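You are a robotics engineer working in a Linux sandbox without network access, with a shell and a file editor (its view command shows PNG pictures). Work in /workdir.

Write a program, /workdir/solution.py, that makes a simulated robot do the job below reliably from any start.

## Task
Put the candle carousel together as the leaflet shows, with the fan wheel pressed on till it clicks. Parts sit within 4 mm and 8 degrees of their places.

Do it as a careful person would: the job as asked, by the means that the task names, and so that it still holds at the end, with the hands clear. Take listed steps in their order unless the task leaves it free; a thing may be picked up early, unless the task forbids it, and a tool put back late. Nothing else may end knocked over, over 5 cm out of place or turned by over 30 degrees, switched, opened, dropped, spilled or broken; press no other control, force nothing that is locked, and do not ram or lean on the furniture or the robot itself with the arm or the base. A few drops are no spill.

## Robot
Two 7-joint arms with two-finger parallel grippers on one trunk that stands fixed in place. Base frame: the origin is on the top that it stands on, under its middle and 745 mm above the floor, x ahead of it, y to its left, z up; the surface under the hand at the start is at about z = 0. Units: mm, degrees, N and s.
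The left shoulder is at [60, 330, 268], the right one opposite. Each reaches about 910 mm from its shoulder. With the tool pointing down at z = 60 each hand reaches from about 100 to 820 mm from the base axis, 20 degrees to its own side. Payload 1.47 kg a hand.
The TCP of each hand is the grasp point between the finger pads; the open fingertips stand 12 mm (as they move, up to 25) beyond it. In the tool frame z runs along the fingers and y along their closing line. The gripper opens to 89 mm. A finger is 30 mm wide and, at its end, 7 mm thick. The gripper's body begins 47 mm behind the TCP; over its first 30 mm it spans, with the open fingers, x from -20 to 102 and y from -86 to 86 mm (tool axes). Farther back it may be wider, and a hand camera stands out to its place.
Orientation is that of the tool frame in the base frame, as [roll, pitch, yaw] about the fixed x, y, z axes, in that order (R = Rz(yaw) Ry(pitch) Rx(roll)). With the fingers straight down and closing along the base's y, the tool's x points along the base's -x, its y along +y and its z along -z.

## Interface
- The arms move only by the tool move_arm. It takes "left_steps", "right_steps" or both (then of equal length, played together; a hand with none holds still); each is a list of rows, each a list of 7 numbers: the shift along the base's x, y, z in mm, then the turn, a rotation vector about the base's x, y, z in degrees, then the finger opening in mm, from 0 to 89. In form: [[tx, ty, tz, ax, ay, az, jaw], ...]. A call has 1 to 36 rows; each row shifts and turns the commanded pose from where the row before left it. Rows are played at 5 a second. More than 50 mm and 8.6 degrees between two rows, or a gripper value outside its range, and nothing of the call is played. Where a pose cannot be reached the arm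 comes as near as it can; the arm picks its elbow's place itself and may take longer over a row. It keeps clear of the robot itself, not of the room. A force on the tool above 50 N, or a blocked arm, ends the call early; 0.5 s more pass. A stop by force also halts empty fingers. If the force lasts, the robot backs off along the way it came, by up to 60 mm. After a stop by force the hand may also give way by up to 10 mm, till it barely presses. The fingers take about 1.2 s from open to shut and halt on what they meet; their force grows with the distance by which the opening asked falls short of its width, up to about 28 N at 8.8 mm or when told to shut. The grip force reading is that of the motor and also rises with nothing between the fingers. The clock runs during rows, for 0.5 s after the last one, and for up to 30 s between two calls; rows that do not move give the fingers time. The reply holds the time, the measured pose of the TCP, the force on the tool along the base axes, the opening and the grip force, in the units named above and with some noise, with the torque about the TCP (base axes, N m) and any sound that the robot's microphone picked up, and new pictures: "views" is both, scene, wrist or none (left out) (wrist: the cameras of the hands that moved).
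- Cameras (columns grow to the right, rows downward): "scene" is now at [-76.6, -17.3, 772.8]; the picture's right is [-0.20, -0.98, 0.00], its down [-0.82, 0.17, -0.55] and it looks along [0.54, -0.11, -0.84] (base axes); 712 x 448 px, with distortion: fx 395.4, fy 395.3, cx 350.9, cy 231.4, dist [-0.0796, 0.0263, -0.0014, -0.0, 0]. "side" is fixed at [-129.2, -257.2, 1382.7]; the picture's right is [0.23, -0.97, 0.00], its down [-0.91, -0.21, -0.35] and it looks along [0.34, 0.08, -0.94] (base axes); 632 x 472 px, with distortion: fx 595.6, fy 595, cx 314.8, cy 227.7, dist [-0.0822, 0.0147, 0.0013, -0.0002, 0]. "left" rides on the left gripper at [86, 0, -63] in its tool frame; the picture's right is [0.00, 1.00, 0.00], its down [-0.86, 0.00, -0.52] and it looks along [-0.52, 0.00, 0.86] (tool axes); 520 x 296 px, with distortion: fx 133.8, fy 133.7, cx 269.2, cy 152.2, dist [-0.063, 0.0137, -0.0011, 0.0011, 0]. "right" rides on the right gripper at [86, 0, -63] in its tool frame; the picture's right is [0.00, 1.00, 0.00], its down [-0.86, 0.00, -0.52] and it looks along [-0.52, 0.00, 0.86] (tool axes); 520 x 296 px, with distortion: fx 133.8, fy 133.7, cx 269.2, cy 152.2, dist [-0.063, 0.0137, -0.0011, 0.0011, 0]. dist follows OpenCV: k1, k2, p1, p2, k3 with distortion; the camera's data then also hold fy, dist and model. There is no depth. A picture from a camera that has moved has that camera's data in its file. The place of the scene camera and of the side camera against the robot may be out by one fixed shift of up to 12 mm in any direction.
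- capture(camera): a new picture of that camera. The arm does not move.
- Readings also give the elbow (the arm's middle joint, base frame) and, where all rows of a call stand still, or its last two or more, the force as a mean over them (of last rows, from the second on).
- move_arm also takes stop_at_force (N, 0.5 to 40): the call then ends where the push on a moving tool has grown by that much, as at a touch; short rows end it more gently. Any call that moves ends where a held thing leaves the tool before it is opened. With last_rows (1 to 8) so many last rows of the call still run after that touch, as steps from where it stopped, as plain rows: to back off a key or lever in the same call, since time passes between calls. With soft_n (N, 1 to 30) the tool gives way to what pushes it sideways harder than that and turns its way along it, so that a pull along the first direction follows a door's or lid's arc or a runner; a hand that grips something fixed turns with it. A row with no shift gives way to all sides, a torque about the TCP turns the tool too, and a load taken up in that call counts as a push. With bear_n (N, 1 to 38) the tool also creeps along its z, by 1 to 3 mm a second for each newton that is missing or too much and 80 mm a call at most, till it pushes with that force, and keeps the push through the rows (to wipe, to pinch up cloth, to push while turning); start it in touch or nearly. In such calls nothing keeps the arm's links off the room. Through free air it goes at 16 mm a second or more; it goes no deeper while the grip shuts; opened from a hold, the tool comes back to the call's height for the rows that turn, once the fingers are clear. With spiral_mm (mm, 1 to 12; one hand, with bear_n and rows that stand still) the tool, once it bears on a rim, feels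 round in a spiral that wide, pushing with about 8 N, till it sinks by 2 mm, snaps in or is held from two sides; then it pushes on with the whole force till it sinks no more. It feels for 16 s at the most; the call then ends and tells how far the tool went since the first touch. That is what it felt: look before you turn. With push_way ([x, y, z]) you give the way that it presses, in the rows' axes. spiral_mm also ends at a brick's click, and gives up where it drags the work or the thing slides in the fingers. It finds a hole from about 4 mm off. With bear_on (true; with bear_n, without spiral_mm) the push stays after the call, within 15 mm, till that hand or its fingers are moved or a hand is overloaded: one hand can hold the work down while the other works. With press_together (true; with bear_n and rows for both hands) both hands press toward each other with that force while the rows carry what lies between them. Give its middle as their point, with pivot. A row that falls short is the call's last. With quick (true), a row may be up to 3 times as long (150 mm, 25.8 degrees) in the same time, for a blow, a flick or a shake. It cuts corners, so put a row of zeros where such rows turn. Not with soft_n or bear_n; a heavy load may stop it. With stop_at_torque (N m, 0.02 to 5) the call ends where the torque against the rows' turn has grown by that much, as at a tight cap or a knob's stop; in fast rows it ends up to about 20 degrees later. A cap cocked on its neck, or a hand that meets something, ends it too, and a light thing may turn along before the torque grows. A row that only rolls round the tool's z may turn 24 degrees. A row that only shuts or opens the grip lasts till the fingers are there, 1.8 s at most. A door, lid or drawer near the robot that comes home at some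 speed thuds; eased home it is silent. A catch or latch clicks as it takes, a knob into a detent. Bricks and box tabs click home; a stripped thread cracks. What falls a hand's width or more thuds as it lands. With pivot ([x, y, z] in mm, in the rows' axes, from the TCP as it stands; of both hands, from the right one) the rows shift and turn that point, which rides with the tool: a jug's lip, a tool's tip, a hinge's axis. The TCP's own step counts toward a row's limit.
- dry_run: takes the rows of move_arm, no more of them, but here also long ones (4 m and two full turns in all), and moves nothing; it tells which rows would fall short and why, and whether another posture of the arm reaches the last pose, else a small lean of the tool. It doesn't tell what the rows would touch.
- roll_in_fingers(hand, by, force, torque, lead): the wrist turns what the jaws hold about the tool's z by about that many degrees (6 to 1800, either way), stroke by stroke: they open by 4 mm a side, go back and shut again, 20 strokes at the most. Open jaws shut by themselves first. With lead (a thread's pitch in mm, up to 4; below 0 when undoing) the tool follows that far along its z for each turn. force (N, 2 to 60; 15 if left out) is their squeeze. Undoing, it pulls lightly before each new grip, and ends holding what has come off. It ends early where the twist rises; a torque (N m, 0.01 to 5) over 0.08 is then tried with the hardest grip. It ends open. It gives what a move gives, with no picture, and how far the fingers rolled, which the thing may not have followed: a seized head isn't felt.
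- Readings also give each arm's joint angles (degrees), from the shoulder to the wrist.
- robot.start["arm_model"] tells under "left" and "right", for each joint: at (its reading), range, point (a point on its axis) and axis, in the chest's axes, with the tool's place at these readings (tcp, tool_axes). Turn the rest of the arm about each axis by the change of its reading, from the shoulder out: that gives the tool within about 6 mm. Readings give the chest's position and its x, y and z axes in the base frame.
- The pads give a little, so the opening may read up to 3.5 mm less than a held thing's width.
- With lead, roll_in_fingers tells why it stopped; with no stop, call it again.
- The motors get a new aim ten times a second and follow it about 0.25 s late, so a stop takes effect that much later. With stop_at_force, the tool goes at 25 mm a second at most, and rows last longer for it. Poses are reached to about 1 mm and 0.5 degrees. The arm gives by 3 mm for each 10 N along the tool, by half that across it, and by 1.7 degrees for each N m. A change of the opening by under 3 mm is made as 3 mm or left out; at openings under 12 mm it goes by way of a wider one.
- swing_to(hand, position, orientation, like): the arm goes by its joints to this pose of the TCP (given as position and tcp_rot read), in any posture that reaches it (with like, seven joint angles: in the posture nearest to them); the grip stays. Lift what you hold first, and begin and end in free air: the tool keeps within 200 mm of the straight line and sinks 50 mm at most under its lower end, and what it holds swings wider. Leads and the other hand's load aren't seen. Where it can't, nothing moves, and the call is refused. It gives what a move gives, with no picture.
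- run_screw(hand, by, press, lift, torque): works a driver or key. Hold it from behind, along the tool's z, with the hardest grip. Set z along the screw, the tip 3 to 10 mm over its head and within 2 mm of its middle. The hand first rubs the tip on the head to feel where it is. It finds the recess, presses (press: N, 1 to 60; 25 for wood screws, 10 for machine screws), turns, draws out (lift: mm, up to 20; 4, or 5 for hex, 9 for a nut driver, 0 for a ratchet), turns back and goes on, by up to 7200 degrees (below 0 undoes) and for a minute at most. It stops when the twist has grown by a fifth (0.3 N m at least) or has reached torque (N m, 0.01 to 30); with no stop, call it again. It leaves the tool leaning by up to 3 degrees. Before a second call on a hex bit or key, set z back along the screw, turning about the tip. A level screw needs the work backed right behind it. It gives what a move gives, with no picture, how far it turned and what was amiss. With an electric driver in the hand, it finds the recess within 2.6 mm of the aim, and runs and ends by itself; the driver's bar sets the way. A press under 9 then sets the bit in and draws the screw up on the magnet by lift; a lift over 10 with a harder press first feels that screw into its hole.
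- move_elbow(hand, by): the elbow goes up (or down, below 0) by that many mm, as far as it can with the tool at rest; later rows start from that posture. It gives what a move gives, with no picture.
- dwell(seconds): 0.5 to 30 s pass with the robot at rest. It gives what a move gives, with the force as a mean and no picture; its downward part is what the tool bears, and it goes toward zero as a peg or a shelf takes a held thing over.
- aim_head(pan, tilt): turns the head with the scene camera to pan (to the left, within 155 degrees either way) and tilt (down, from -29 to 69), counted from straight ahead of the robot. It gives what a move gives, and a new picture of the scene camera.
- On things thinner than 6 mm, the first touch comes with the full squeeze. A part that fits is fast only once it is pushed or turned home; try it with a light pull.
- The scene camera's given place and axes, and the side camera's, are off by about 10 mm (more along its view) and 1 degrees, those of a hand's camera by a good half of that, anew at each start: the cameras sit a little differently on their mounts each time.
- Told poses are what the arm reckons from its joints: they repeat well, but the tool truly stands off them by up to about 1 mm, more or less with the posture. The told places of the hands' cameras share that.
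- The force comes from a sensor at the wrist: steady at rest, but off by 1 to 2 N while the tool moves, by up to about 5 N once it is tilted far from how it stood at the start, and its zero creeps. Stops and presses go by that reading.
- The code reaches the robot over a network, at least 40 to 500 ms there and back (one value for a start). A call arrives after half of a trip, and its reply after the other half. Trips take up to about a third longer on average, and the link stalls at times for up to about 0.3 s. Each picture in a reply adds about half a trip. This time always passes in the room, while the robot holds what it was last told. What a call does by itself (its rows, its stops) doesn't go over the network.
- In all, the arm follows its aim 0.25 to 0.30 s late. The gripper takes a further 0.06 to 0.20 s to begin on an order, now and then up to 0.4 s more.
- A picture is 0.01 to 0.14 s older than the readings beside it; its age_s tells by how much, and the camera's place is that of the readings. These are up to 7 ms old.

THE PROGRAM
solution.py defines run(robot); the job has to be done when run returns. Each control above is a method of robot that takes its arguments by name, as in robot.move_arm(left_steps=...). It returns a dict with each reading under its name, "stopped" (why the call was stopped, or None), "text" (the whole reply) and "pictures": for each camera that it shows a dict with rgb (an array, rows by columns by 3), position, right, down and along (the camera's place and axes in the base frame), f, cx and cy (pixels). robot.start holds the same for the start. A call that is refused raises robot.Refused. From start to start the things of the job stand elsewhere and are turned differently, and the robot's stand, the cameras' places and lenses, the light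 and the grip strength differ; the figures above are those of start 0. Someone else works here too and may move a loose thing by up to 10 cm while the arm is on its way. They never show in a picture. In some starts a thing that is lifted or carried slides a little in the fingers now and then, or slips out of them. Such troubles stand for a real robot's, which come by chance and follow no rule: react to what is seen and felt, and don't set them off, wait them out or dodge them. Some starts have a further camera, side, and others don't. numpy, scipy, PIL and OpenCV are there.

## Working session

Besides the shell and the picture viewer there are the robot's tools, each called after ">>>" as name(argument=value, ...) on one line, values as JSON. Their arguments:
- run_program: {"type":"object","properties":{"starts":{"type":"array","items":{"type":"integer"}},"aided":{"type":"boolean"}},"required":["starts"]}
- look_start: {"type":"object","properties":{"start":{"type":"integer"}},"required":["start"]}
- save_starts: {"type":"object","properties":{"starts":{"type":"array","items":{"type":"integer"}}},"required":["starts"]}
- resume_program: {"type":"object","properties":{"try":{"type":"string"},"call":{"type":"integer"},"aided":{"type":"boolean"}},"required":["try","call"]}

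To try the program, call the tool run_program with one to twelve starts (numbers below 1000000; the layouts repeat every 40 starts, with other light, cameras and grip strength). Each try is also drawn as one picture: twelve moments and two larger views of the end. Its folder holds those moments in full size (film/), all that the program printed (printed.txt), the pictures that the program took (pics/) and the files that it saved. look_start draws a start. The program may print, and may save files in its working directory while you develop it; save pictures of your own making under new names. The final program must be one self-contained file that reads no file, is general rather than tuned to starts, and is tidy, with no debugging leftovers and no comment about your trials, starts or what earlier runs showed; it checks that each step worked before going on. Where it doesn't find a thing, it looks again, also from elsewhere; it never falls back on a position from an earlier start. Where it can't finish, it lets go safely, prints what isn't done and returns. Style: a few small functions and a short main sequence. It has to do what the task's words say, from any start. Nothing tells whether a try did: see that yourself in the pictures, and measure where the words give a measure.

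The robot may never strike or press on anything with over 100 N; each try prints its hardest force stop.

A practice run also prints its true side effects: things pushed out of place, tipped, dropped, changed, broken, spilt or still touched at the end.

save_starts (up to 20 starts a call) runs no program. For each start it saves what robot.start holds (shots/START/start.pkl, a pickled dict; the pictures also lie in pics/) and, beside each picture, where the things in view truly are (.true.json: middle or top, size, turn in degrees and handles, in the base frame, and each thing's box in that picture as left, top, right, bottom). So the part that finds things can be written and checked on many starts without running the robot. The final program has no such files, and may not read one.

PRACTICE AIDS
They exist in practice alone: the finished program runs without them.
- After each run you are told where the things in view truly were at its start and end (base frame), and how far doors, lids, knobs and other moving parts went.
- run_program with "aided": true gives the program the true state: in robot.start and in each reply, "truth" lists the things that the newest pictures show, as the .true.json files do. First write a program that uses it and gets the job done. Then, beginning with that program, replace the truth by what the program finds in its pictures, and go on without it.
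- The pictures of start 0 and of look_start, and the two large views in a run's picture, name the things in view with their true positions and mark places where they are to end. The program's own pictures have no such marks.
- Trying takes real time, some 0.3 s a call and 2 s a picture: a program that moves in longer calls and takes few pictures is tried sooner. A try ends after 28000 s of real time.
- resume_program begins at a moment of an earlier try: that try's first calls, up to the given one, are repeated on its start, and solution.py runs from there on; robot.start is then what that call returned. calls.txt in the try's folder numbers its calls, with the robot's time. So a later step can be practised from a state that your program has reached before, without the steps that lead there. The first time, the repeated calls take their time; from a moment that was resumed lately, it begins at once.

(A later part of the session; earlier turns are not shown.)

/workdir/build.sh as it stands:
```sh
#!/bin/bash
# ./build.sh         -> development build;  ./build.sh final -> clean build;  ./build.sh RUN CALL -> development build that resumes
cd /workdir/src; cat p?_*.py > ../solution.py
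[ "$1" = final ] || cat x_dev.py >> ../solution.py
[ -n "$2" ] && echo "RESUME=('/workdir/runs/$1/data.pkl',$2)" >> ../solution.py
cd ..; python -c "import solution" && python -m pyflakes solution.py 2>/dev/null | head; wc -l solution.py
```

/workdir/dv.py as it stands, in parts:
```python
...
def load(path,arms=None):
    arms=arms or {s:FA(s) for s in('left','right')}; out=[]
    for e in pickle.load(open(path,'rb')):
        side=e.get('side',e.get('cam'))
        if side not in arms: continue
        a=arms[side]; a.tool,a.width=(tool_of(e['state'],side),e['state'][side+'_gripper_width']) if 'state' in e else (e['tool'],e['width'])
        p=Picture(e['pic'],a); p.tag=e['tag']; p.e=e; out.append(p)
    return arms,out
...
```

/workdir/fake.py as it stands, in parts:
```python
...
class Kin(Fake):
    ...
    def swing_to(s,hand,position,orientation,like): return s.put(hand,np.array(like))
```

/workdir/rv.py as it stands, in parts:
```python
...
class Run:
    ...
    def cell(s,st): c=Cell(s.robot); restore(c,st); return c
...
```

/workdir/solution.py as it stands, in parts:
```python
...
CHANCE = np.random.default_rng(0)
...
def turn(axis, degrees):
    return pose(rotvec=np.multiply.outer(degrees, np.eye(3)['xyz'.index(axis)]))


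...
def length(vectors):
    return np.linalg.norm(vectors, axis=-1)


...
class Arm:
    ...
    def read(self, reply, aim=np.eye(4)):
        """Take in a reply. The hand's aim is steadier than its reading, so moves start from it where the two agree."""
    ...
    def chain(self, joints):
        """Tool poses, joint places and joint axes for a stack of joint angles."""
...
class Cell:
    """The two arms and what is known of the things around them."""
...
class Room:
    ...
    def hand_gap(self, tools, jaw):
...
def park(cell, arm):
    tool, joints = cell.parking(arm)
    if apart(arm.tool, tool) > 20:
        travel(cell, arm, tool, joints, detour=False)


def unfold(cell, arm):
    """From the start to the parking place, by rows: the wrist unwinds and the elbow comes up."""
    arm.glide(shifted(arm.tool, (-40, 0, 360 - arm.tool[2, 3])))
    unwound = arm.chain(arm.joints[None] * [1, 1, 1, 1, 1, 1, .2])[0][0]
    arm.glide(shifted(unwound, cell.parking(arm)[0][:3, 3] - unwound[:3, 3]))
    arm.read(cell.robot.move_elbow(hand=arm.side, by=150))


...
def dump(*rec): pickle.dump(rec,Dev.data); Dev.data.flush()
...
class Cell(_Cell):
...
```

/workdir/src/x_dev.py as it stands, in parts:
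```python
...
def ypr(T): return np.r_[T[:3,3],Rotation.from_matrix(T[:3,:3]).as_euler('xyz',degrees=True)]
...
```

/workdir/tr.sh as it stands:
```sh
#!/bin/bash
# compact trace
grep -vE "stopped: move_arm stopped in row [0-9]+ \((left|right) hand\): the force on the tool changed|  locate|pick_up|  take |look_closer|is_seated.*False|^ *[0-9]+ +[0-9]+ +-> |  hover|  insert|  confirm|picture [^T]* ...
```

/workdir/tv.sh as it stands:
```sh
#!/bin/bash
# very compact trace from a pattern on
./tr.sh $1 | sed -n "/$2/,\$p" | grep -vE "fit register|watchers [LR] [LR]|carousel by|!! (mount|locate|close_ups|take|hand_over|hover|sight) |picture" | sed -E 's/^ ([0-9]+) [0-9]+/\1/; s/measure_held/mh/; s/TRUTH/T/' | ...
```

```bash
cd /workdir && cat src/p7_work.py; cat src/x_dev.py
```

```text
# ---------------------------------------------------------------- handling

def take(cell, arm, part, choice, pictures=()):
    """Shut the fingers on a part, after a last look at it."""
    grip, tool = choice.grip, choice.frame @ choice.grip.tool
    travel(cell, arm, backed(tool, grip.standoff), choice.joints)
    arm.set_jaw(grip.width + TAKING)
    views = cell.views([arm.picture(), *pictures], part)
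    where, score = fit(part.shape, part.pose, views, (5, 4, 3, 2, 2, 1.5), (4, 4, 4, 4, 4, 4) if pictures else (4, 4, .3, .3, .3, 3))
    if score < .2 or length(step_between(part.pose, where)) > 10:
        raise Trouble(f'the {part.kind} is not where it was')
    tool = where @ inverse(part.pose) @ tool
    arm.approach(backed(tool, grip.standoff - 22))
    arm.glide(tool, pace=3, stop_at_force=5)
    if apart(arm.tool, tool) < 3.5:
        arm.set_jaw(0)
    if arm.jaw or not -5 < arm.width - grip.width < 5:
        width = arm.width
        arm.set_jaw(grip.width + TAKING)
        arm.glide(backed(tool, grip.standoff), pace=10)
        raise Trouble(f'the fingers missed the {part.kind}: they stood at {width:.0f} mm')
    arm.grip = grip._replace(width=max(arm.width, grip.width - 1.5))
    arm.hold(part, tool @ inverse(grip.tool))


def let_go(arm):
    """Open the fingers and draw them off the part."""
    arm.held = None
    arm.set_jaw(arm.grip.width + LEAVING + 1)
    arm.glide(backed(arm.aim, arm.grip.standoff), pace=10)


def pick_up(cell, part, step):
    choice, arm = plan_pick(cell, part, step)
    park(cell, arm.other)
    take(cell, arm, part, choice)
    if arm.glide(raised(arm.aim, LIFT), pace=4, stop_at_force=12):
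        let_go(arm)
        raise Trouble(f'the {part.kind} is stuck')


def random_frames(arm, tilts, low, high, count=1500):
    """Poses of a held part with the tool in a box, tilted toward the other arm's side."""
    bearing, tilt, yaw = CHANCE.uniform((-130, tilts[0], 0), (-50, tilts[1], 360), (count, 3)).T
    tools = pose(CHANCE.uniform(low, high, (count, 3))) @ turn('z', arm.sign * bearing) @ turn('y', -tilt) @ pointing_down(yaw)
    return tools @ inverse(arm.grip.tool)


def hand_over(cell, giver, step):
    """Pass the part to the other hand, which takes it so that it can be seated."""
    taker, part = giver.other, giver.held
    choice = Relay(cell, taker, step).best(giver.grip)
    if choice.grip is None:
        raise Trouble(f'the other hand cannot take the {part.kind}')
    frames = random_frames(giver, (20, 90), (200, cell.middle() - 330, 170), (480, cell.middle() + 330, 330))
    turns = choice.frame[CHANCE.choice(len(choice.frame), len(frames))]
    gives, takes = frames @ giver.grip.tool, frames @ turns @ choice.grip.tool
    near = (1 - length(frames[:, :2, 3] - cell.part('base').pose[:2, 3]) / 220).clip(0)
    shared = (2 * near + frames[:, 2, 3] / 200 + abs(frames[:, 1, 3] - cell.middle()) / 300 + (1 - taker.sign * -takes[:, 1, 2])
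              + (angle(gives[:, :3, 2], -UP) / 45) ** 2 + (angle(takes[:, :3, 2], -UP) / 45) ** 2)
    best = np.argsort(shared)[:36]
    giving, postures = Station(giver, cell.room(giver), frames[best], LEAVING, LIFT).rate(giver.grip)
    taking, joints = Station(taker, cell.room(taker), (frames @ turns)[best], TAKING, LIFT).rate(choice.grip)
    costs = shared[best] + giving + taking + 9 * (cell.room(giver).gap(placed(frames[best], part.shape.skin[::5])) < 30)
    if np.isinf(costs.min()):
        raise Trouble('there is no place for the hands to meet')
    meeting = costs.argmin()
    go(cell, giver, gives[best[meeting]], postures[meeting])
    picture = giver.picture()
    if measure_held(cell, giver, [picture]) < .15:
        raise Trouble(f'the {part.kind} is not seen in the fingers')
    take(cell, taker, part, choice._replace(frame=part.pose @ turns[best[meeting]], joints=joints[meeting]), [picture])
    let_go(giver)
    park(cell, giver)


def put_down(cell, arm):
    """Lay the held part on a free spot of the table, or lower it where it is if there is none."""
    shape, room = arm.held.shape, cell.room(arm)
    try:
        frames = random_frames(arm, (-45, 45), (100, cell.low[1] + 150, 0), (500, cell.high[1] - 150, 0))
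        frames[:, 2, 3] += 2 - placed(frames, shape.corners)[..., 2].min(1)
        middles = placed(frames, shape.middle[None])[:, 0]
        costs = middles[:, 2] / 10 + (shape.radius + 60 - room.tree.query(middles)[0]).clip(0) / 10 + abs(middles[:, 0] - 300) / 100
        choice = Station(arm, room, frames, LEAVING, LIFT, lambda tools: costs).best(arm.grip)
        if np.isfinite(choice.cost):
            go(cell, arm, raised(choice.frame @ arm.grip.tool, LIFT), choice.joints)
        arm.glide(raised(arm.tool, -lowest(arm, arm.tool) - 5), pace=2.5, stop_at_force=4)
    finally:
        let_go(arm)


# ---------------------------------------------------------------- seating

def pecks(*rings):
    """Offsets at which to feel for a hole: the middle, then rings given by radius and count."""
    return np.concatenate([np.zeros((1, 3))] + [ring(radius, 0, np.arange(count) * 360 / count)[:, :3, 3] for radius, count in rings])


def hover(cell, arm, step):
    """Bring the held part over a free seat and measure both. Returns the seat and the arms that see it, or None if the grip will not do."""
    for _ in range(4):
        choice = seat_station(cell, arm, step, arm.held).best(arm.grip)
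        if choice.cost > 9:
            return None
        seated = choice.frame @ arm.grip.tool
        go(cell, arm, raised(seated, step.depth + HOVER), choice.joints)
        arms = watchers(cell, arm, raised(choice.frame, step.depth)[:3, 3], seated)
        seat = sight(cell, arms, step, choice.frame)
        if length(step_between(raised(seat, step.depth + HOVER), arm.held.pose)) < 8:
            return seat, arms
    raise Trouble(f'the {step.kind} does not come to rest over its seat')


def sight(cell, arms, step, seat):
    """Measure the first arm's part against its seat. Returns the seat."""
    pictures, parent = [arm.picture() for arm in arms], cell.part(step.parent)
    seat = inverse(parent.pose) @ seat
    track(cell, step.parent, pictures)
    seat = parent.pose @ seat
    for picture in pictures:
        register(cell, picture, parent, raised(seat, step.depth)[:3, 3])
    if measure_held(cell, arms[0], pictures) < .15:
        raise Trouble(f'the {step.kind} is not seen in the fingers')
    return seat


def lower(arm, seat, depth):
    """Lower the held part from over the rim till it rests; once it is in, give way to the hole. Returns its height over the seat."""
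    arm.glide(raised(arm.aim, -depth - 7), pace=1, stop_at_force=3)
    if 1.5 < arm.held.pose[2, 3] - seat[2, 3] < depth - .7:
        arm.play(np.zeros((12, 6)), bear_n=5, soft_n=1.5, push_way=[0, 0, -1])
    return arm.held.pose[2, 3] - seat[2, 3]


def insert(cell, arms, step, seat):
    """Feel the held part into its seat, with a new look whenever some pecks have failed."""
    arm = arms[0]
    for offsets in (pecks(), pecks((1.4, 6)), pecks((1.4, 6), (2.7, 12))):
        for offset in offsets:
            above = shifted(seat, offset + (step.depth + 4) * UP) @ arm.grip.tool
            arm.approach(above)
            if lower(arm, seat, step.depth) < min(step.depth / 2 - 1, 4):
                return
            arm.glide(raised(arm.aim, above[2, 3] - arm.aim[2, 3]), pace=10)
        arm.glide(raised(seat, step.depth + HOVER) @ arm.grip.tool)
        seat = sight(cell, arms, step, seat)
    raise Trouble(f'the {step.kind} does not go in')


def is_seated(cell, part, step):
    """Count a part as built if it sits in one of its seats."""
    middle = pose(part.shape.middle)
    for seat in free_seats(cell, step):
        errors = step_between(seat @ symmetries(step.kind) @ middle, part.pose @ middle)
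        if ((length(errors[:, :3]) < 3.5) & (length(errors[:, 3:5]) < 6) & (abs(errors[:, 5]) < 8)).any():
            cell.loose.remove(part)
            cell.built.append(Thing(part.kind, seat))
            return True
    return False


def confirm(cell, arms, step, part):
    """Look at a part that was just let go. If it is not clearly seated, it is the next to get a closer look."""
    pictures = [arm.picture() for arm in arms]
    track(cell, step.parent, pictures)
    cell.loose.remove(part)
    views = cell.views(pictures)
    seen = levelled(examine(part.kind, part.pose, views), views)
    cell.loose.insert(0, seen)
    if not (len(arms) > 1 and seen.sure > .4 and is_seated(cell, seen, step)):
        cell.loose[0] = part


def mount(cell, step):
    """One go at putting a part into its place, from wherever the last go has left things."""
    if not cell.holder():
        part = locate(cell, step.kind)
        if is_seated(cell, part, step):
            return
        pick_up(cell, part, step)
    for _ in range(3):
        arm, part = cell.holder(), cell.holder().held
        if ready := hover(cell, arm, step):
            seat, arms = ready
            insert(cell, arms, step, seat)
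            let_go(arm)
            return confirm(cell, arms, step, part)
        hand_over(cell, arm, step)
    raise Trouble(f'no hand can seat the {step.kind}')


def press_wheel(cell):
    """Press on the hub with shut fingers until the wheel clicks."""
    arm = cell.arms[int(cell.part('wheel').pose[1, 3] < cell.middle())]
    on_hub = pointing_down(-90 * arm.sign) @ pose((0, 0, -tip_reach(0)))
    go(cell, arm, shifted(on_hub, cell.part('wheel').pose[:3, 3] + 40 * UP))
    arm.set_jaw(0)
    track(cell, 'wheel', [arm.picture()])
    hub = shifted(on_hub, cell.part('wheel').pose[:3, 3])
    arm.approach(raised(hub, 8))
    arm.rest()
    zero, clicks = arm.force, arm.clicks
    arm.glide(raised(hub, -5), pace=1.5, stop_at_force=4)
    for _ in range(30):
        if arm.clicks > clicks or (arm.force - zero)[2] > 38:
            break
        drift = .6 * step_between(arm.tool, hub)[:2]
        arm.play([[*drift, -1.5, 0, 0, 0], np.zeros(6), np.zeros(6)])
    arm.glide(raised(hub, 15), pace=3)
    arm.glide(raised(hub, 50))
    if arm.clicks == clicks:
        raise Trouble('the wheel did not click')


# ---------------------------------------------------------------- the job

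def attempt(action, *arguments):
    """Carry out an action. Returns whether it worked."""
    try:
        action(*arguments)
    except Trouble as trouble:
        print('Trouble:', trouble)
        return False
    return True


def assemble(cell, step):
    """Do one step of the leaflet. A part that gives trouble twice is put down and taken anew."""
    troubles = 0
    for _ in range(2 * len(step.seats) + 10):
        if not free_seats(cell, step):
            return step.kind != 'wheel' or any(attempt(press_wheel, cell) for _ in range(3))
        troubles = 0 if attempt(mount, cell, step) or not cell.holder() else troubles + 1
        if troubles > 1:
            attempt(put_down, cell, cell.holder())
    return False


def run(robot):
    cell = Cell(robot)
    steps = list(STEPS)
    if attempt(survey, cell):
        while steps and assemble(cell, steps[0]):
            steps.pop(0)
    if cell.holder():
        attempt(put_down, cell, cell.holder())
    for arm in cell.arms:
        attempt(park, cell, arm)
    print('Not done: ' + ', '.join(step.kind for step in steps) if steps else 'The carousel is complete.')


# ======== development only
import pickle, time, traceback, os
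np.set_printoptions(suppress=True,precision=1,linewidth=200)
def ypr(T): return np.r_[T[:3,3],Rotation.from_matrix(T[:3,:3]).as_euler('xyz',degrees=True)]
class Dev: calls=0; pics=0; depth=0; log=None; data=None; t0=time.time(); cell=None; cpu={}
def note(*a):
    Dev.log.write('%4d %4.0f %s%s\n'%(Dev.calls,time.time()-Dev.t0,'  '*Dev.depth,' '.join(map(str,a)))); Dev.log.flush()
def dump(*rec): pickle.dump(rec,Dev.data); Dev.data.flush()
def snap(cell):
    T=lambda L:[(t.kind,t.pose.copy(),t.sure) for t in L]
    return dict(fixed=T(cell.fixed),built=T(cell.built),loose=T(cell.loose),table=cell.table,low=cell.low.copy(),high=cell.high.copy(),
      extra={k:v for k,v in vars(cell).items() if isinstance(v,(bool,int,float))},
      arms=[dict(mount_error=a.mount_error,table_colour=a.table_colour,jaw=a.jaw,tool=a.tool,joints=a.joints,width=a.width,clicks=a.clicks,grip=a.grip and tuple(a.grip),held=cell.loose.index(a.held) if a.held in cell.loose else None) for a in cell.arms])
def restore(cell,s,live=False):
    for k in('fixed','built','loose'): setattr(cell,k,[Thing(*t) for t in s[k]])
    cell.table=s['table']; cell.set_walls(*s['high'][:2],s['low'][1]); vars(cell).update(s['extra'])
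    for a,d in zip(cell.arms,s['arms']):
        vars(a).update({k:v for k,v in d.items() if not(live and k in('tool','joints','width'))}); a.grip=d['grip'] and Grip(*d['grip']); a.held=None if d['held'] is None else cell.loose[d['held']]
class Proxy:
    def __init__(s,r): s.r=r; s.start=r.start; s.Refused=r.Refused
    def __getattr__(s,n):
        def f(**k):
            try: rep=getattr(s.r,n)(**k)
            except s.r.Refused as e: Dev.calls+=1; note('REFUSED',n,e); raise
            Dev.calls+=1; Dev.last=rep
            if time.time()-Dev.t0>CAP: raise RuntimeError('out of time')
            if rep['stopped'] and not(k.get('stop_at_force') and 'left' not in rep['stopped'][5:]): note('stopped:',n,rep['stopped'][:150])
            for l in rep['text'].split('\n'):
                if 'heard' in l: note(l)
            return rep
        return f
def show(v):
    if isinstance(v,Thing): return '%s%s s%.2f'%(v.kind,ypr(v.pose),v.sure)
    if isinstance(v,Arm): return v.side[0].upper()
    if isinstance(v,Step): return v.kind
    if isinstance(v,Choice): g=v.grip; return 'cost %.1f w%.0f tip%s z%s lean %.0f'%(v.cost,g.width,placed(g.tool,np.array([[0,0,tip_reach(g.width)]]))[0],g.tool[:3,2],angle((v.frame@g.tool)[:3,2],-UP))
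    if isinstance(v,np.ndarray) and v.shape==(4,4): return str(ypr(v))
    if isinstance(v,(float,np.floating)): return '%.2f'%v
    if isinstance(v,(str,bool)): return str(v)
    if isinstance(v,(list,tuple)) and len(v)<30: return ' '.join(filter(None,map(show,v[-3:] if len(v)>5 and isinstance(v[0],Thing) and v[0].kind=='robot' else v)))
    return ''
def traced(name,state=False,quiet=False):
    g=globals(); f=g[name]
    def w(*a,**k):
        if state: dump('state',name,Dev.calls,Dev.pics,snap(Dev.cell))
        t=time.process_time(); args=show(a)
        if not quiet: note(name,args); Dev.depth+=1
        try: r=f(*a,**k)
        except Trouble as e: note('!!',name,e); raise
        finally: Dev.depth-=not quiet; Dev.cpu[name]=Dev.cpu.get(name,0)+time.process_time()-t
        if quiet==1 or (not quiet and show(r)): note(name+' '+args if quiet else '','->',show(r))
        return r
    g[name]=w
_pic=Arm.picture
def picture(a):
    p=_pic(a); d=dict(Dev.last['pictures'][a.side]); rgb=d.pop('rgb'); Dev.pics+=1; p.n=Dev.pics
    dump('pic',Dev.pics,Dev.calls,a.side,d,cv2.imencode('.png',np.asarray(rgb,np.uint8))[1],snap(Dev.cell),Dev.last.get('truth')); note('picture',Dev.pics,show(a),ypr(a.tool),versus()); return p
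def versus():
    a=Dev.cell.holder()
    if not a or not Dev.last.get('truth'): return ''
    mid=placed(a.held.pose,np.array([[-12*(a.held.kind=='crown'),0,0]])+a.held.shape.middle)[0]
    ts=sorted([t for t in Dev.last['truth'] if a.held.kind in t['name']],key=lambda t:length(t['centre']-mid))
    return 'TRUTH %s tilt %d/%.0f'%((ts[0]['centre']-mid)@a.tool[:3,:3],ts[0]['tilt'],angle(a.held.pose[:3,2],UP)) if ts and a.held.kind!='crown' and length(ts[0]['centre']-mid)<40 else ''
Arm.picture=picture
_fit=fit
def fit(shape,where,views,*a,**k):
    r=_fit(shape,where,views,*a,**k); import sys; who=sys._getframe(1).f_code.co_name
    if who in('take','register','calibrate'): note('fit',who,step_between(where@pose(shape.middle),r[0]@pose(shape.middle)),'%.2f'%r[1])
    return r
_hold=Arm.hold
def hold(a,part,where): s=step_between(part.pose@pose(part.shape.middle),where@pose(part.shape.middle)); _hold(a,part,where); note('hold',show(a),'w%.1f'%a.width,(s.reshape(2,3)@a.tool[:3,:3]).ravel(),versus())
Arm.hold=hold
_mc=move_carousel
def move_carousel(cell,ref,m): note('carousel by',ref.kind,step_between(ref.pose,m)[[0,1,5]]); _mc(cell,ref,m)
_Cell=Cell
class Cell(_Cell):
    def __init__(s,r): super().__init__(r); Dev.cell=s
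_run=run
RESUME=None; CAP=2400
def run(robot):
    Dev.log=open('trace.txt','w'); Dev.data=open('data.pkl','wb'); Dev.t0=time.time()
    for n in('mount','pick_up','hand_over','put_down','hover','press_wheel'): traced(n,True)
    for n in('survey','calibrate','locate','look_closer','take','insert','confirm','find_parts'): traced(n)
    for n in('find_furniture','plan_pick','lower','measure_held','is_seated','find','levelled','watchers'): traced(n,quiet=1)
    for n in('travel','close_ups','track','examine'): traced(n,quiet=2)
    if RESUME:
        f=open(RESUME[0],'rb')
        while not((r:=pickle.load(f))[0]=='state' and r[2]==RESUME[1]): pass
        globals()['survey']=lambda cell: restore(cell,r[4],True); Dev.calls=RESUME[1]
    try: _run(Proxy(robot))
    except Exception: note(traceback.format_exc()); print(traceback.format_exc()[-600:])
    note('cpu',{k:round(v) for k,v in Dev.cpu.items()}); print('calls',Dev.calls,'pics',Dev.pics,'real %.0f cpu %.0f'%(time.time()-Dev.t0,time.process_time()),'built',len(Dev.cell.built)-1)
```

```bash
cd /workdir && ls runs | tail -20; cat rv.py; cat fake.py; ./tv.sh 021_start6 "mount vane" | head -150
```

```text
012_start0
013_start0
014_start0
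015_start0
015_start1
016_start13
016_start37
017_start0
017_start1
018_start1
019_start1
020_start1
021_start2
021_start3
021_start4
021_start5
021_start6
021_start7
021_start8
021_start9
# offline view of a development run
from fake import *
_src=open('/workdir/src/x_dev.py').read(); exec(_src[_src.index('def snap'):_src.index('class Proxy')])
class Run:
    def __init__(s,name):
        s.name=name; s.n=int(name.split('start')[1]); s.pics={}; s.states=[]; f=open(f'/workdir/runs/{name}/data.pkl','rb')
        try:
            while 1:
                r=pickle.load(f)
                if r[0]=='pic': s.pics[r[1]]=r
                else: s.states.append(r)
        except (EOFError,pickle.UnpicklingError): pass
        s.robot=Fake(s.n%40)
    def cell(s,st): c=Cell(s.robot); restore(c,st); return c
    def state(s,call,name=None): return s.cell([r for r in s.states if r[2]==call and name in(None,r[1])][0][4])
    def pic(s,k,cell=None):
        _,_,call,side,d,png,st,truth=s.pics[k]; c=s.cell(st); a=c.arms[side=='right']
        p=Picture(dict(d,rgb=cv2.imdecode(png,1)),a); p.truth=truth; p.n=k
        if cell: p.arm=cell.arms[side=='right']
        return c,p
def draw(c,p,things,size=400,pad=12,box=None,lines=True,gain=None,views=None):
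    px=np.concatenate([p.project(placed(t.pose,t.shape.corners))[0] for t in things]) if box is None else np.array(box)
    lo=np.maximum(px.min(0)-pad,0).astype(int); hi=np.minimum(px.max(0)+pad,p.size).astype(int)
    if (hi-lo).min()<5: return np.zeros((10,10,3),np.uint8)
    sc=size/(hi-lo).max(); im=p.rgb[lo[1]:hi[1],lo[0]:hi[0],::-1].astype(float); gain=gain or 235/np.percentile(im,99.5)
    im=cv2.resize((255*(im*gain/255).clip(0,1)**.8).astype(np.uint8),None,fx=sc,fy=sc,interpolation=cv2.INTER_CUBIC)
    for t in things if lines else ():
        own=[x for x in c.things()+[a.held for a in c.arms if a.held] if x.kind==t.kind and apart(x.pose,t.pose)<15]
        o=c.views([p],t if t in own or not own else own[0])[0].outline(t.shape,t.pose)
        if o is None: continue
        for uv in o[1]: cv2.circle(im,tuple(((uv-lo+.5)*sc-.5).round().astype(int).tolist()),0 if sc<4.5 else 1,(255,255,0),-1)
    im=im[::-1,::-1].copy(); cv2.putText(im,str(p.n),(3,14),0,.5,(255,255,255)); return im
def tile(ims,cols,out='/workdir/v/m.png'):
    h=max(i.shape[0] for i in ims);w=max(i.shape[1] for i in ims)
    rows=-(-len(ims)//cols);M=np.zeros((rows*h,cols*w,3),np.uint8)
    for k,i in enumerate(ims): M[k//cols*h:k//cols*h+i.shape[0],k%cols*w:k%cols*w+i.shape[1]]=i
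    cv2.imwrite(out,M)
# offline planning helpers
import pickle,time,sys,os
exec(''.join(open('/workdir/src/'+f).read() for f in sorted(os.listdir('/workdir/src')) if f[0]=='p'))
np.set_printoptions(suppress=True,precision=1,linewidth=170)
def ypr(T): return np.r_[T[:3,3],Rotation.from_matrix(T[:3,:3]).as_euler('xyz',degrees=True)]
def tilt(T): return np.degrees(np.arccos(np.clip(T[2,2],-1,1)))
class Fake:
    class Refused(Exception): pass
    def __init__(s,n): s.start=pickle.load(open(f'/workdir/shots/{n}/start.pkl','rb'))
def fake_cell(n):
    things,table=pickle.load(open(f'/workdir/v/th{n}.pkl','rb')); c=Cell(Fake(n)); things=[Thing(t.kind,t.pose,t.sure) for t in things]
    c.table=table; c.set_walls(*table.max(0)[:2],table[:,1].min())
    c.fixed=[t for t in things if t.kind in('robot','rack','tray','leaflet','stand')]; c.built=[t for t in things if t.kind=='base']; c.loose=[t for t in things if t.kind in KIT]
    return c
def gdesc(g):
    z=g.tool[:3,2]; tip=placed(g.tool,np.array([[0,0,tip_reach(g.width)]]))[0]
    return 'c%.1f w%.0f tip%s z%s x%s'%(g.cost,g.width,tip.round().astype(int),z.round(1),g.tool[:3,0].round(1))
class Kin(Fake):
    """teleporting robot"""
    def __init__(s,n):
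        super().__init__(n); s.st=dict(s.start); s.arms={k:Arm(s,k) for k in('left','right')}; s.calls=0; s.arms['left'].wall=2000; s.arms['right'].wall=-2000
    def put(s,side,q,w=None):
        a=s.arms[side]; T=a.chain(q[None])[0][0]; s.calls+=1
        s.st.update({side+'_position':T[:3,3],side+'_tcp_rot':Rotation.from_matrix(T[:3,:3]).as_euler('xyz',degrees=True),side+'_joint angles':q,'stopped':None})
        if w is not None: s.st[side+'_gripper_width']=w
        a.read(s.st); return dict(s.st)
    def move_arm(s,**k):
        side='left' if 'left_steps' in k else 'right'; a=s.arms[side]; T=a.tool; q=a.joints
        for r in k[side+'_steps']: T=nudged(T,np.array(r[:6])); q=a.follow(T[None],q[None],4)[0][0]
        return s.put(side,q,r[6])
    def swing_to(s,hand,position,orientation,like): return s.put(hand,np.array(like))
575 mount vane
581 seen vane[387.6 -450.7 17.7 0. 0. 89.7] s0.87
581 plan -> cost 2.8 w10 tip[19. 0. 14.5] z[0. 0. -1.] lean 0 R
585 fit take [0.2 0. 0. 0. 0.1 0.1] 0.70
588 hold R w9.9 [-0. 0.2 0. 0.1 0. 0.1] T [-0.7 0. 1.8] tilt 0/0
597 hold R w9.9 [-2. 0.2 0. 0. 0.3 0. ] T [1.3 0.1 2. ] tilt 0/0
mh0.37 1.20 604 seen vane[277.4 -68.5 164.9 0. 0. -154.3] s0.37
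604 mount vane
611 seen vane[281.7 -65.9 169.4 0. 0. -153.7] s0.61
611 SEATED
611 mount vane
620 seen vane[579.1 -325.5 3.5 -77.4 -3.5 -39.3] s0.65
620 plan -> cost 4.7 w2 tip[85. -2.6 14.5] z[0. 0.9 0.5] lean 28 R
626 fit take [-0.5 2.8 0. 0. 0. 0.9] 0.46
629 hold R w1.6 [-2.2 -1.9 0. -15. 0.5 0.6] 
630 hand_over R vane
mh0.05 635 mount vane
635 hand_over R vane
637 hold R w1.6 [0. 0. 0. 0. 0. 0.] 
mh0.21 640 REFUSED swing_to it found no way there; nothing moved
644 REFUSED swing_to it found no way there; nothing moved
648 REFUSED swing_to it found no way there; nothing moved
652 REFUSED swing_to it found no way there; nothing moved
657 !! travel the left hand was held up: None
657 put_down R
667 mount vane
677 seen vane[239.4 -482.6 4.4 -76.6 -3.8 108.5] s0.77
677 plan -> cost 5.4 w2 tip[85. -2.6 14.5] z[0. 0.9 0.5] lean 29 R
682 fit take [0.1 0.1 0. 0. 0. 0.4] 0.50
685 hold R w1.6 [-0. 0.2 0.7 15.1 0.2 0.4] T [0.4 0.8 0.4] tilt 88/92
686 hand_over R vane
690 hold R w1.6 [0.3 1.1 0. 0. 0. 0. ] T [0.3 0.6 0.5] tilt 60/62
mh0.53 695 fit take [-0.7 -1.5 0.8 1.1 0.4 0.5] 0.43
698 hold L w9.9 [0.2 -1.6 0.9 -1.2 0.2 0.1] T [0.6 0.1 0.2] tilt 60/61
703 REFUSED swing_to it found no way there; nothing moved
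714 hold L w9.9 [-0.2 1.5 0.8 0. 0.5 0.2] T [1.2 0.5 0.6] tilt 1/1
mh0.40 0.08 720 seen vane[280.7 -44.8 164. -2.7 -2.6 147.7] s0.60
720 SEATED
720 mount vane
731 seen vane[431.5 -451. 17.6 0. 0. 89.9] s0.93
731 plan -> cost 2.8 w10 tip[19. 0. 14.5] z[0. 0. -1.] lean 0 R
735 fit take [0.2 0.1 0. 0. 0.1 0.2] 0.71
738 hold R w9.9 [0.1 0.2 0. 0.1 0. 0.2] T [-1.1 0.8 1.6] tilt 1/0
747 hold R w9.9 [-0.1 0.3 0.3 0.1 0.2 0. ] T [-0.3 0.7 1.6] tilt 1/0
mh0.41 1.55 754 seen vane[297. -77.4 169.4 0. 0. -93.4] s0.63
754 SEATED
754 mount vane
764 seen vane[501.2 -508.1 4.3 -74.6 -3.6 174.2] s0.69
764 plan -> cost 5.9 w12 tip[49.9 6.8 16. ] z[-0.2 1. 0. ] lean 6 R
769 fit take [-0.5 0.3 0. 0. 0. 0.1] 0.66
772 hold R w12.8 [-0.4 0.4 0.8 14.8 0.1 2.5] T [0.8 -1.4 0.5] tilt 90/90
773 hand_over R vane
777 heard: thud
778 stopped: move_arm stopped in row 1 (right hand): the held thing left the tool; the commanded pose is now the measured one
778 mount vane
789 find vane finial-> vane[626.8 -458.9 4.3 -78.9 -4.1 -164. ] s0.84
789 seen vane[626.8 -458.9 4.3 -78.9 -4.1 -164. ] s0.84
789 plan -> cost 4.7 w2 tip[85. -2.6 14.5] z[0. 0.9 0.5] lean 26 R
793 fit take [-0.8 0.2 0. 0.1 0. 0. ] 0.64
796 hold R w1.6 [-0.8 0.3 0.6 14.9 0. 0. ] 
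797 hand_over R vane
802 hold R w1.6 [0.4 1.3 0. 0. 0. 0. ] 
mh0.37 807 fit take [-2.3 -2.6 0.9 1.3 0.6 0.1] 0.44
810 hold L w9.9 [1.9 -2.7 1.4 -1.4 0.2 0.5] 
816 REFUSED swing_to it found no way there; nothing moved
818 REFUSED swing_to it found no way there; nothing moved
820 REFUSED swing_to it found no way there; nothing moved
822 REFUSED swing_to it found no way there; nothing moved
824 REFUSED swing_to it found no way there; nothing moved
826 REFUSED swing_to it found no way there; nothing moved
829 REFUSED swing_to it found no way there; nothing moved
830 REFUSED swing_to it found no way there; nothing moved
832 REFUSED swing_to it found no way there; nothing moved
834 REFUSED swing_to it found no way there; nothing moved
836 REFUSED swing_to it found no way there; nothing moved
838 REFUSED swing_to it found no way there; nothing moved
840 REFUSED swing_to it found no way there; nothing moved
842 REFUSED swing_to it found no way there; nothing moved
844 REFUSED swing_to it found no way there; nothing moved
846 REFUSED swing_to it found no way there; nothing moved
848 REFUSED swing_to it found no way there; nothing moved
850 REFUSED swing_to it found no way there; nothing moved
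852 REFUSED swing_to it found no way there; nothing moved
854 REFUSED swing_to it found no way there; nothing moved
856 REFUSED swing_to it found no way there; nothing moved
856 !! travel no free way for the left hand
856 !! travel no free way for the left hand
856 mount vane
857 REFUSED swing_to it found no way there; nothing moved
859 REFUSED swing_to it found no way there; nothing moved
861 REFUSED swing_to it found no way there; nothing moved
863 REFUSED swing_to it found no way there; nothing moved
865 REFUSED swing_to it found no way there; nothing moved
867 REFUSED swing_to it found no way there; nothing moved
869 REFUSED swing_to it found no way there; nothing moved
871 REFUSED swing_to it found no way there; nothing moved
872 REFUSED swing_to it found no way there; nothing moved
874 REFUSED swing_to it found no way there; nothing moved
876 REFUSED swing_to it found no way there; nothing moved
878 REFUSED swing_to it found no way there; nothing moved
880 REFUSED swing_to it found no way there; nothing moved
882 REFUSED swing_to it found no way there; nothing moved
884 REFUSED swing_to it found no way there; nothing moved
886 REFUSED swing_to it found no way there; nothing moved
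888 REFUSED swing_to it found no way there; nothing moved
890 REFUSED swing_to it found no way there; nothing moved
892 REFUSED swing_to it found no way there; nothing moved
894 REFUSED swing_to it found no way there; nothing moved
896 REFUSED swing_to it found no way there; nothing moved
898 REFUSED swing_to it found no way there; nothing moved
898 !! travel no free way for the left hand
898 !! travel no free way for the left hand
898 put_down L
899 REFUSED swing_to it found no way there; nothing moved
901 REFUSED swing_to it found no way there; nothing moved
903 REFUSED swing_to it found no way there; nothing moved
905 REFUSED swing_to it found no way there; nothing moved
907 REFUSED swing_to it found no way there; nothing moved
909 REFUSED swing_to it found no way there; nothing moved
911 REFUSED swing_to it found no way there; nothing moved
913 REFUSED swing_to it found no way there; nothing moved
915 REFUSED swing_to it found no way there; nothing moved
917 REFUSED swing_to it found no way there; nothing moved
919 REFUSED swing_to it found no way there; nothing moved
921 REFUSED swing_to it found no way there; nothing moved
923 REFUSED swing_to it found no way there; nothing moved
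925 REFUSED swing_to it found no way there; nothing moved
926 REFUSED swing_to it found no way there; nothing moved
928 REFUSED swing_to it found no way there; nothing moved
930 REFUSED swing_to it found no way there; nothing moved
932 REFUSED swing_to it found no way there; nothing moved
934 REFUSED swing_to it found no way there; nothing moved
936 REFUSED swing_to it found no way there; nothing moved
938 REFUSED swing_to it found no way there; nothing moved
940 REFUSED swing_to it found no way there; nothing moved
942 REFUSED swing_to it found no way there; nothing moved
944 REFUSED swing_to it found no way there; nothing moved
946 REFUSED swing_to it found no way there; nothing moved
948 REFUSED swing_to it found no way there; nothing moved
950 REFUSED swing_to it found no way there; nothing moved
952 REFUSED swing_to it found no way there; nothing moved
952 !! travel no free way for the left hand
952 !! travel no free way for the left hand
953 heard: thud, thud
954 !! put_down no free way for the left hand
954 mount vane
965 seen vane[214.9 435.5 15. -88.8 0.3 -37.8] s0.65
965 plan -> cost 5.8 w2 tip[85.5 -2.6 14.5] z[-0.2 0.9 0.5] lean 19 L
970 fit take [0.2 0.3 0. 0. 0. 2.1] 0.31
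973 hold L w1.6 [0.2 0.1 0.8 -15.1 0.8 0.7] 
```

```bash
cd /workdir && ls runs/021_start6 | head; sed -n '638,658p;700,706p;810,822p' runs/021_start6/calls.txt | cut -c1-330; for s in 2 3 4 5 6 7 8 9; do echo $s $(grep -c REFUSED runs/021_start$s/trace.txt); done
```

```text
calls.txt
data.pkl
film
film.png
pics
printed.txt
solution.py
trace.txt
638 1368.6 s swing_to
639 1371.3 s swing_to
640 1376.1 s move_arm
641 1378.8 s swing_to
642 1380.7 s swing_to
643 1385.8 s move_arm
644 1388.6 s swing_to
645 1390.5 s swing_to
646 1395.5 s move_arm
647 1398.2 s swing_to
648 1400.9 s swing_to
649 1405.1 s move_arm
650 1407.1 s swing_to
651 1409.1 s swing_to
652 1412.0 s swing_to
653 1413.6 s move_arm
654 1416.5 s swing_to
655 1419.3 s swing_to
656 1421.2 s swing_to
657 1423.2 s move_arm
658 1425.8 s swing_to
700 1521.0 s swing_to
701 1523.7 s swing_to
702 1525.5 s swing_to
703 1526.8 s move_arm
704 1529.7 s swing_to
705 1531.7 s swing_to
706 1533.7 s swing_to
810 1763.1 s move_arm
811 1764.9 s move_arm
812 1766.9 s move_arm
813 1769.1 s move_arm
814 1771.0 s move_arm
815 1773.1 s move_arm
816 1774.6 s move_arm
817 1776.6 s swing_to
818 1778.9 s move_arm
819 1780.7 s move_arm
820 1782.6 s move_arm
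821 1784.5 s move_arm
822 1786.4 s move_arm
2 2
3 0
4 0
5 74
6 76
7 1
8 0
9 0
```

```bash
cd /workdir && export OMP_NUM_THREADS=1; cat > t.py <<'E'
from rv import *
for name in ['021_start6','021_start5','021_start2','021_start7']:
    R=Run(name)
    tr=[l for l in open(f'runs/{name}/trace.txt') if 'REFUSED' in l]
    calls=[int(l.split()[0]) for l in tr]
    firsts=[c for k,c in enumerate(calls) if k==0 or c-calls[k-1]>6]
    print(name,firsts)
    for c0 in firsts:
        sts=[r for r in R.states if r[2]<=c0][-1:]+[r for r in R.states if r[2]>c0][:1]
        for r in sts:
            print(' ',r[1],r[2])
            for a in r[4]['arms']: print('     ',ypr(a['tool']),a['joints'],a['held'])
a=R.cell(R.states[0][4]).arms
print(a[0].limits,a[1].limits,a[0].pivots,a[0].axes,a[0].zero)
E
python t.py
```

```text
021_start6 [640, 703, 816]
  hand_over 635
      [270.1 370.  399.8 179.8  -0.2   0.1] [-10.3 -48.1  -0.4 126.7   0.  101.2 -10.5] None
      [ 450.9 -266.1  175.5 -116.6   -0.5   -2.5] [-20.3   5.5  -0.5 134.9  59.6  80.3 -52.7] 5
  put_down 657
      [ 218.  -246.2  219.3 -126.7  -16.2 -173.3] [ 51.2  18.4   5.4 120.7 -79.  -30.3 -18.9] None
      [ 281.3 -325.5  172.7 -113.2   15.9    6.7] [-29.1  -1.1 -10.2 144.8  34.3  97.4 -51.5] 5
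  hover 701
      [ 306.3 -296.4  244.3 -120.    15.6  173.6] [ 49.9  28.1   3.2 105.4 -74.6 -30.5 -55.6] 5
      [ 269.9 -489.8  400.6  179.9    0.     0. ] [-36.5 -38.9  -0.4 121.9  -0.3  96.9 -36.9] None
  mount 720
      [266.6 -35.5 248.4 179.8   0.5 -32.7] [ 55.7  -9.9   4.4 124.2   1.3  66.1  26.8] None
      [ 111.9 -144.4  312.3 -179.8   59.6 -135.5] [154.4 -90.3  11.  172.1 -49.3 112.7 -86.2] None
  hover 814
      [ 405.7 -241.1  248.9 -130.6    8.9  174. ] [  45.1   38.1   -2.9   72.2 -125.2  -44.     0.9] 3
      [ 270.1 -490.1  400.2 -179.9   -0.1    0. ] [-36.7 -38.8  -0.4 121.9  -0.1  96.9 -37.1] None
  mount 856
      [ 401.6 -124.9  568.5  -96.6   10.3 -152.6] [ 30.   -9.6   4.4 109.2 -84.7 -27.2 -18.8] 3
      [ 270.1 -490.1  400.2 -179.9   -0.1    0. ] [-36.7 -38.8  -0.4 121.9  -0.1  96.9 -37.1] None
021_start5 [785, 1008]
  hover 783
      [ 276.1 -301.   206.4 -124.1  -14.9 -167.6] [ 56.2  28.6   0.1 109.6 -68.1 -27.9 -24.8] 2
      [ 270.1 -542.3  399.8 -180.     0.     0. ] [-44.4 -32.5  -0.6 118.1  -0.3  94.3 -44.9] None
  mount 826
      [ 288.4 -128.   410.2 -124.   -15.  -167.5] [  42.    -2.7   -0.8  106.3 -122.6  -46.1   31.2] 2
      [ 270.1 -542.3  399.8 -180.     0.     0. ] [-44.4 -32.5  -0.6 118.1  -0.3  94.3 -44.9] None
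  hand_over 1005
      [ 397.5  381.6   86.4 -170.7   -4.4    7.5] [ -4.7 -11.6  -0.6 157.1 -18.3  31.9  18. ] 1
      [ 269.8 -542.8  400.4 -179.7    0.    -0.1] [-36.4 -32.5  -6.  117.8  -3.   94.7 -41.6] None
  mount 1018
      [603.2  54.8 661.4 -99.  -40.3 -95. ] [ 22.6  -8.    4.4  96.  -60.4  18.3  12.4] 1
      [ 269.8 -542.8  400.4 -179.7    0.    -0.1] [-36.4 -32.5  -6.  117.8  -3.   94.7 -41.6] None
021_start2 [980]
  hand_over 976
      [269.9 370.2 399.9 179.8   0.1   0.2] [-10.2 -47.9  -0.4 126.6  -0.1 101.5 -10.3] None
      [ 456.8 -533.9   88.9  166.7    5.9 -104.7] [-24.8  17.   -3.7 117.8   4.1  59.6  73.1] 1
  hover 1004
      [ 430.7  160.9  226.9 -126.6    0.2  147.6] [ -5.2   7.3   5.6 117.8  42.4  89.9 134. ] 1
      [ 270.2 -489.6  400.3  179.9   -0.1    0.2] [-37.7 -39.    0.3 122.1   0.2  96.8 -37.7] None
021_start7 [705]
  hand_over 697
      [270.4 318.7 400.8 180.   -0.1  -0.1] [ 14.2 -48.9  -5.4 126.6  -4.2 102.1   9.8] None
      [ 308.7 -607.3   82.1 -151.2   -3.6  -74.4] [-54.1  -5.8  -2.5 154.2  56.7  31.6 -32.5] 4
  put_down 710
      [ 226.6 -253.1  299.7 -114.5    2.7 -177.3] [ 49.7   8.8  11.  130.3 -48.2 -30.7 -61.8] None
      [ 288.1 -351.2  292.9 -125.4   -2.8    2.8] [-40.9 -26.2  -4.7 140.8  34.7 106.4 -51.3] 4
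[[-175. -116. -175.   -3. -175.  -95. -175.]
 [ 175.  118.  175.  181.  175.  178.  175.]] [[-175. -116. -175.   -3. -175.  -95. -175.]
 [ 175.  118.  175.  181.  175.  178.  175.]] [[ 60.2 329.9 268.1]
 [ 60.2 329.9 268.1]
 [106.9 305.6 556.4]
 [145.7 271.4 547.2]
 [406.4  41.7 496.8]
 [406.4  41.7 496.8]
 [463.   -9.1 399.8]] [[ 0.   0.  -1. ]
 [ 0.5  0.9  0. ]
 [-0.2  0.1 -1. ]
 [ 0.7  0.8 -0. ]
 [-0.7  0.6  0.4]
 [ 0.7  0.7  0. ]
 [-0.  -0.   1. ]] [  27.4   10.3   13.8  101.    -2.6   69.  -138. ]
```

```bash
cd /workdir && cat > src/x_swing.py <<'E'


def _run(robot):
    cell = Cell(robot)
    for arm in cell.arms: unfold(cell, arm)
    for arm in cell.arms: park(cell, arm)
    arm = cell.arms[0]
    room = cell.room(arm, parked=False)
    room.low = np.array([100., -900, 300]); room.high = np.array([640., 490, 900])
    n = 0; recs = []
    while n < 260:
        q = CHANCE.uniform([0, -40, -10, 60, -150, -60, -150], [60, 30, 10, 150, 150, 120, 150])
        if n % 2: q = arm.joints + (q - arm.joints) * min(1, 50 / abs(q - arm.joints)[:6].max())
        path = np.linspace(arm.joints, q, 16); tools = arm.chain(path)[0]
        room.low[2] = 300; room.low[0] = 100
        if room.hand_gap(tools[3:], 89).min() < 5: continue
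        n += 1
        tool = tools[-1]; a, b = tools[0, :3, 3], tool[:3, 3]
        t = ((tools[:, :3, 3] - a) @ (b - a) / max(1, (b - a) @ (b - a))).clip(0, 1)
        dev = length(tools[:, :3, 3] - a - t[:, None] * (b - a)).max(); sink = min(a[2], b[2]) - tools[:, 2, 3].min()
        angles = Rotation.from_matrix((tool @ turn('x', .02))[:3, :3]).as_euler('xyz', degrees=True)
        q0 = arm.joints
        try:
            arm.read(robot.r.swing_to(hand='left', position=b.tolist(), orientation=angles.tolist(), like=q.tolist())); res = 'ok'
        except robot.Refused as e: res = str(e)
        recs.append((q0, q, arm.joints, dev, sink, res, tool))
    pickle.dump(recs, open('recs.pkl', 'wb'))
E
./build.sh >/dev/null; cat src/x_swing.py >> solution.py
```

```text
(no output)
```

>>> run_program(starts=[0])

```text
start 0: the program ran to its end; ended at 802 s after 266 calls; force stops 0; side effects: none; picture: runs/022_start0/film.png
truly, at the start (base frame, mm): carousel base middle [324.0, -53.0, 9.0], turned -88.0 degrees; red turntable middle [470.0, 130.0, 87.0], turned -90.0 degrees; wooden fir middle [259.0, 93.0, 31.0], turned -85.0 degrees; wooden snowman middle [365.0, 319.0, 28.0], turned -110.0 degrees; wooden bell middle [254.0, 138.0, 25.0], turned -90.0 degrees; turned post middle [500.0, 225.0, 71.0], turned -90.0 degrees; red candle middle [368.0, 105.0, 41.0], turned -90.0 degrees; turned post middle [470.0, 280.0, 71.0], turned -90.0 degrees; red candle middle [368.0, 165.0, 41.0], turned -90.0 degrees; turned post middle [435.0, 225.0, 71.0], turned -90.0 degrees; red candle middle [368.0, 225.0, 41.0], turned -90.0 degrees; green crown piece middle [340.0, -242.0, 31.0], turned -29.0 degrees; fan vane middle [397.0, -528.0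, 9.0], turned -81.0 degrees; fan vane middle [340.0, -391.0, 29.0], turned 91.0 degrees; fan vane middle [384.0, -390.0, 29.0], turned 91.0 degrees; fan vane middle [608.0, -436.0, 9.0], turned -36.0 degrees
truly, at the end (base frame, mm): carousel base middle [324.0, -53.0, 9.0], turned -88.0 degrees; red turntable middle [470.0, 130.0, 87.0], turned -90.0 degrees; wooden fir middle [259.0, 93.0, 31.0], turned -85.0 degrees; wooden snowman middle [365.0, 319.0, 28.0], turned -110.0 degrees; wooden bell middle [254.0, 138.0, 25.0], turned -90.0 degrees; turned post middle [500.0, 225.0, 71.0], turned -90.0 degrees; red candle middle [368.0, 105.0, 41.0], turned -90.0 degrees; turned post middle [470.0, 280.0, 71.0], turned -90.0 degrees; red candle middle [368.0, 165.0, 41.0], turned -90.0 degrees; turned post middle [435.0, 225.0, 71.0], turned -90.0 degrees; red candle middle [368.0, 225.0, 41.0], turned -90.0 degrees; green crown piece middle [340.0, -242.0, 31.0], turned -29.0 degrees; fan vane middle [397.0, -528.0, 9.0], turned -81.0 degrees; fan vane middle [340.0, -391.0, 29.0], turned 91.0 degrees; fan vane middle [384.0, -390.0, 29.0], turned 91.0 degrees; fan vane middle [608.0, -436.0, 9.0], turned -36.0 degrees
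calls 6 pics 0 real 299 cpu 2 built -1
```

```bash
cd /workdir && export OMP_NUM_THREADS=1; cat > t.py <<'E'
from fake import *
recs=pickle.load(open('runs/022_start0/recs.pkl','rb'))
import collections
print(collections.Counter(r[5] for r in recs))
for q0,q,got,dev,sink,res,tool in recs:
    d=abs(q-got).max()
    if res!='ok' or d>15: print(res[:14],q0.round(),q.round(),(got-q).round() if res=='ok' else '','dev %.0f sink %.0f'%(dev,sink),tool[:3,3].round())
ok=[r for r in recs if r[5]=='ok']
print('ok: small j6',sum(abs(r[1][5])<15 for r in ok),'cross',sum(r[0][5]*r[1][5]<0 for r in ok),len(ok), np.percentile([abs(r[1]-r[2]).max() for r in ok],[50,90,99]), max(r[3] for r in ok), max(r[4] for r in ok))
E
python t.py
```

```text
Counter({'ok': 255, 'it found no way there; nothing moved': 5})
ok [ 36. -15.   4.  97.  67.  46.  11.] [ 46.  13.   1.  76. -34.  -8. 140.] [ 33.   2. -27.  -4.  91.   4. -85.] dev 95 sink 16 [ 491. -216.  717.]
ok [ 46.  -8.   4. 101. -50.  67. -65.] [ 52.  15.  -1. 110. -17. -50. -54.] [-38. -13.  43.  -7. 180.  79. 181.] dev 70 sink 33 [ 422. -234.  530.]
ok [ 14.   2.  43. 103. 163.  29. 127.] [ 30.   2.  23. 106. 113.  51.  87.] [-16.   1.  17.  -0.  -0.  -1.  -0.] dev 18 sink 0 [ 341. -253.  520.]
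ok [ 42. -26.  -3. 107.  -0.  59. -57.] [   2.  -30.    6.  121. -149.   77.   38.] [-47. -10.  28.  -3.  12. -16.  18.] dev 157 sink 12 [446. 370. 812.]
it found no wa [ 15. -10.   0.  98. -91. -28.  50.] [  13.  -36.    6.  148. -112.   95.   66.]  dev 134 sink 23 [415. 437. 568.]
ok [ 28.  -3.   4. 102. -62.  24. -86.] [ 58.  -1.  -8.  89. 143. -49. 125.] [-21.  -0.  20.  -0.   1.   0.  -0.] dev 173 sink 0 [490.  41. 463.]
ok [ 32. -10.   9. 103.  93. -35.  72.] [  3. -33.  -4. 136. -22. -11.  10.] [ -1.   1.  -3.  -3. -24.   0.  22.] dev 93 sink 0 [543. 305. 598.]
ok [ 28.  -5.   6.  95. -97.  18. -61.] [ 60.   1.  -2.  87.  40.  70. -28.] [-19.  -0.  19.   0.  -1.  -0.   0.] dev 79 sink 15 [ 245. -217.  498.]
ok [ 40.   5.  20.  86.  88.  28. -15.] [ 45. -26.   7. 136.  24. -36. -20.] [ -35.  -10.   20.  -20.  146.   45. -134.] dev 76 sink 43 [409.  -3. 636.]
ok [45. 17.  5. 85. 35. 24. 71.] [  59.   25.    9.   97.   11.  -48. -136.] [ -38.   -9.   39.   -4. -179.   79.  169.] dev 30 sink 0 [ 402. -302.  535.]
it found no wa [ 17. -23.   3.  93.  81. -17.  64.] [  50.  -20.  -10.  126.  138.  101. -139.]  dev 172 sink 35 [252. -32. 724.]
it found no wa [ 41.   4.  10.  80. -99. -42.  99.] [ 44.  17.  -3.  86.  28.  51. 108.]  dev 201 sink 0 [ 519. -159.  351.]
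ok [  35.   -2.    0.   95. -100.   -9.  -10.] [ 19. -38.  -2. 137.   7. -11. -81.] [  2.   2.   8.  -7.  57.   0. -52.] dev 51 sink 0 [500. 218. 636.]
it found no wa [39. -2.  8. 77. 17. 48. 94.] [  40.  -30.   -0.  135. -108.   81.  150.]  dev 103 sink 65 [490. 257. 576.]
ok [ 10. -26.  -1. 101.  22.  47.  89.] [  45.  -16.   -1.  118.    3.  -19. -100.] [  72.   57. -127.  -17.  -62.  -33.  107.] dev 48 sink 0 [468. -48. 677.]
ok [ 117.   42. -128.  101.  -59.  -52.    7.] [100.  31. -93. 100.  -9. -43. -18.] [ -41.  -35.   70.  -10. -161.   65.  122.] dev 22 sink 0 [576. -26. 699.]
ok [ 44. -28.  -5. 122. -22. 106. -74.] [ 57.  24.  -8.  76.  15. -10. -49.] [  5.   1.  -2.  -4.  25.   2. -24.] dev 82 sink 0 [ 567. -241.  609.]
ok [ 38.  -2.  -3.  93.  64.  78. 136.] [ 47. -21.  -3. 132.  10. -17. -50.] [ 25.   0. -11.  -7.  46.  -4. -48.] dev 90 sink 53 [470. -25. 570.]
ok [  27.  -12.    4.   88.  -83.   45. -137.] [ 57.   8.   2. 108. -26. -40.  91.] [ 62.  22. -86.  -6.  -9. -13.  42.] dev 97 sink 0 [ 318. -271.  584.]
ok [ 97.  14. -65.  93. -66.  -4. 100.] [ 53.  12.  -6. 115.   8. -29.   3.] [-21.   1.  26.  -1.   9.  -1. -13.] dev 40 sink 0 [ 541. -159.  443.]
it found no wa [ 17. -14.  -2. 132.  82.  93. -86.] [ 23.  10.  -3. 114. 125. 105. -71.]  dev 18 sink 0 [478. -50. 531.]
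ok: small j6 51 cross 66 255 [  1.7   9.1 152.9] 267.5442182784897 176.20201384265283
```

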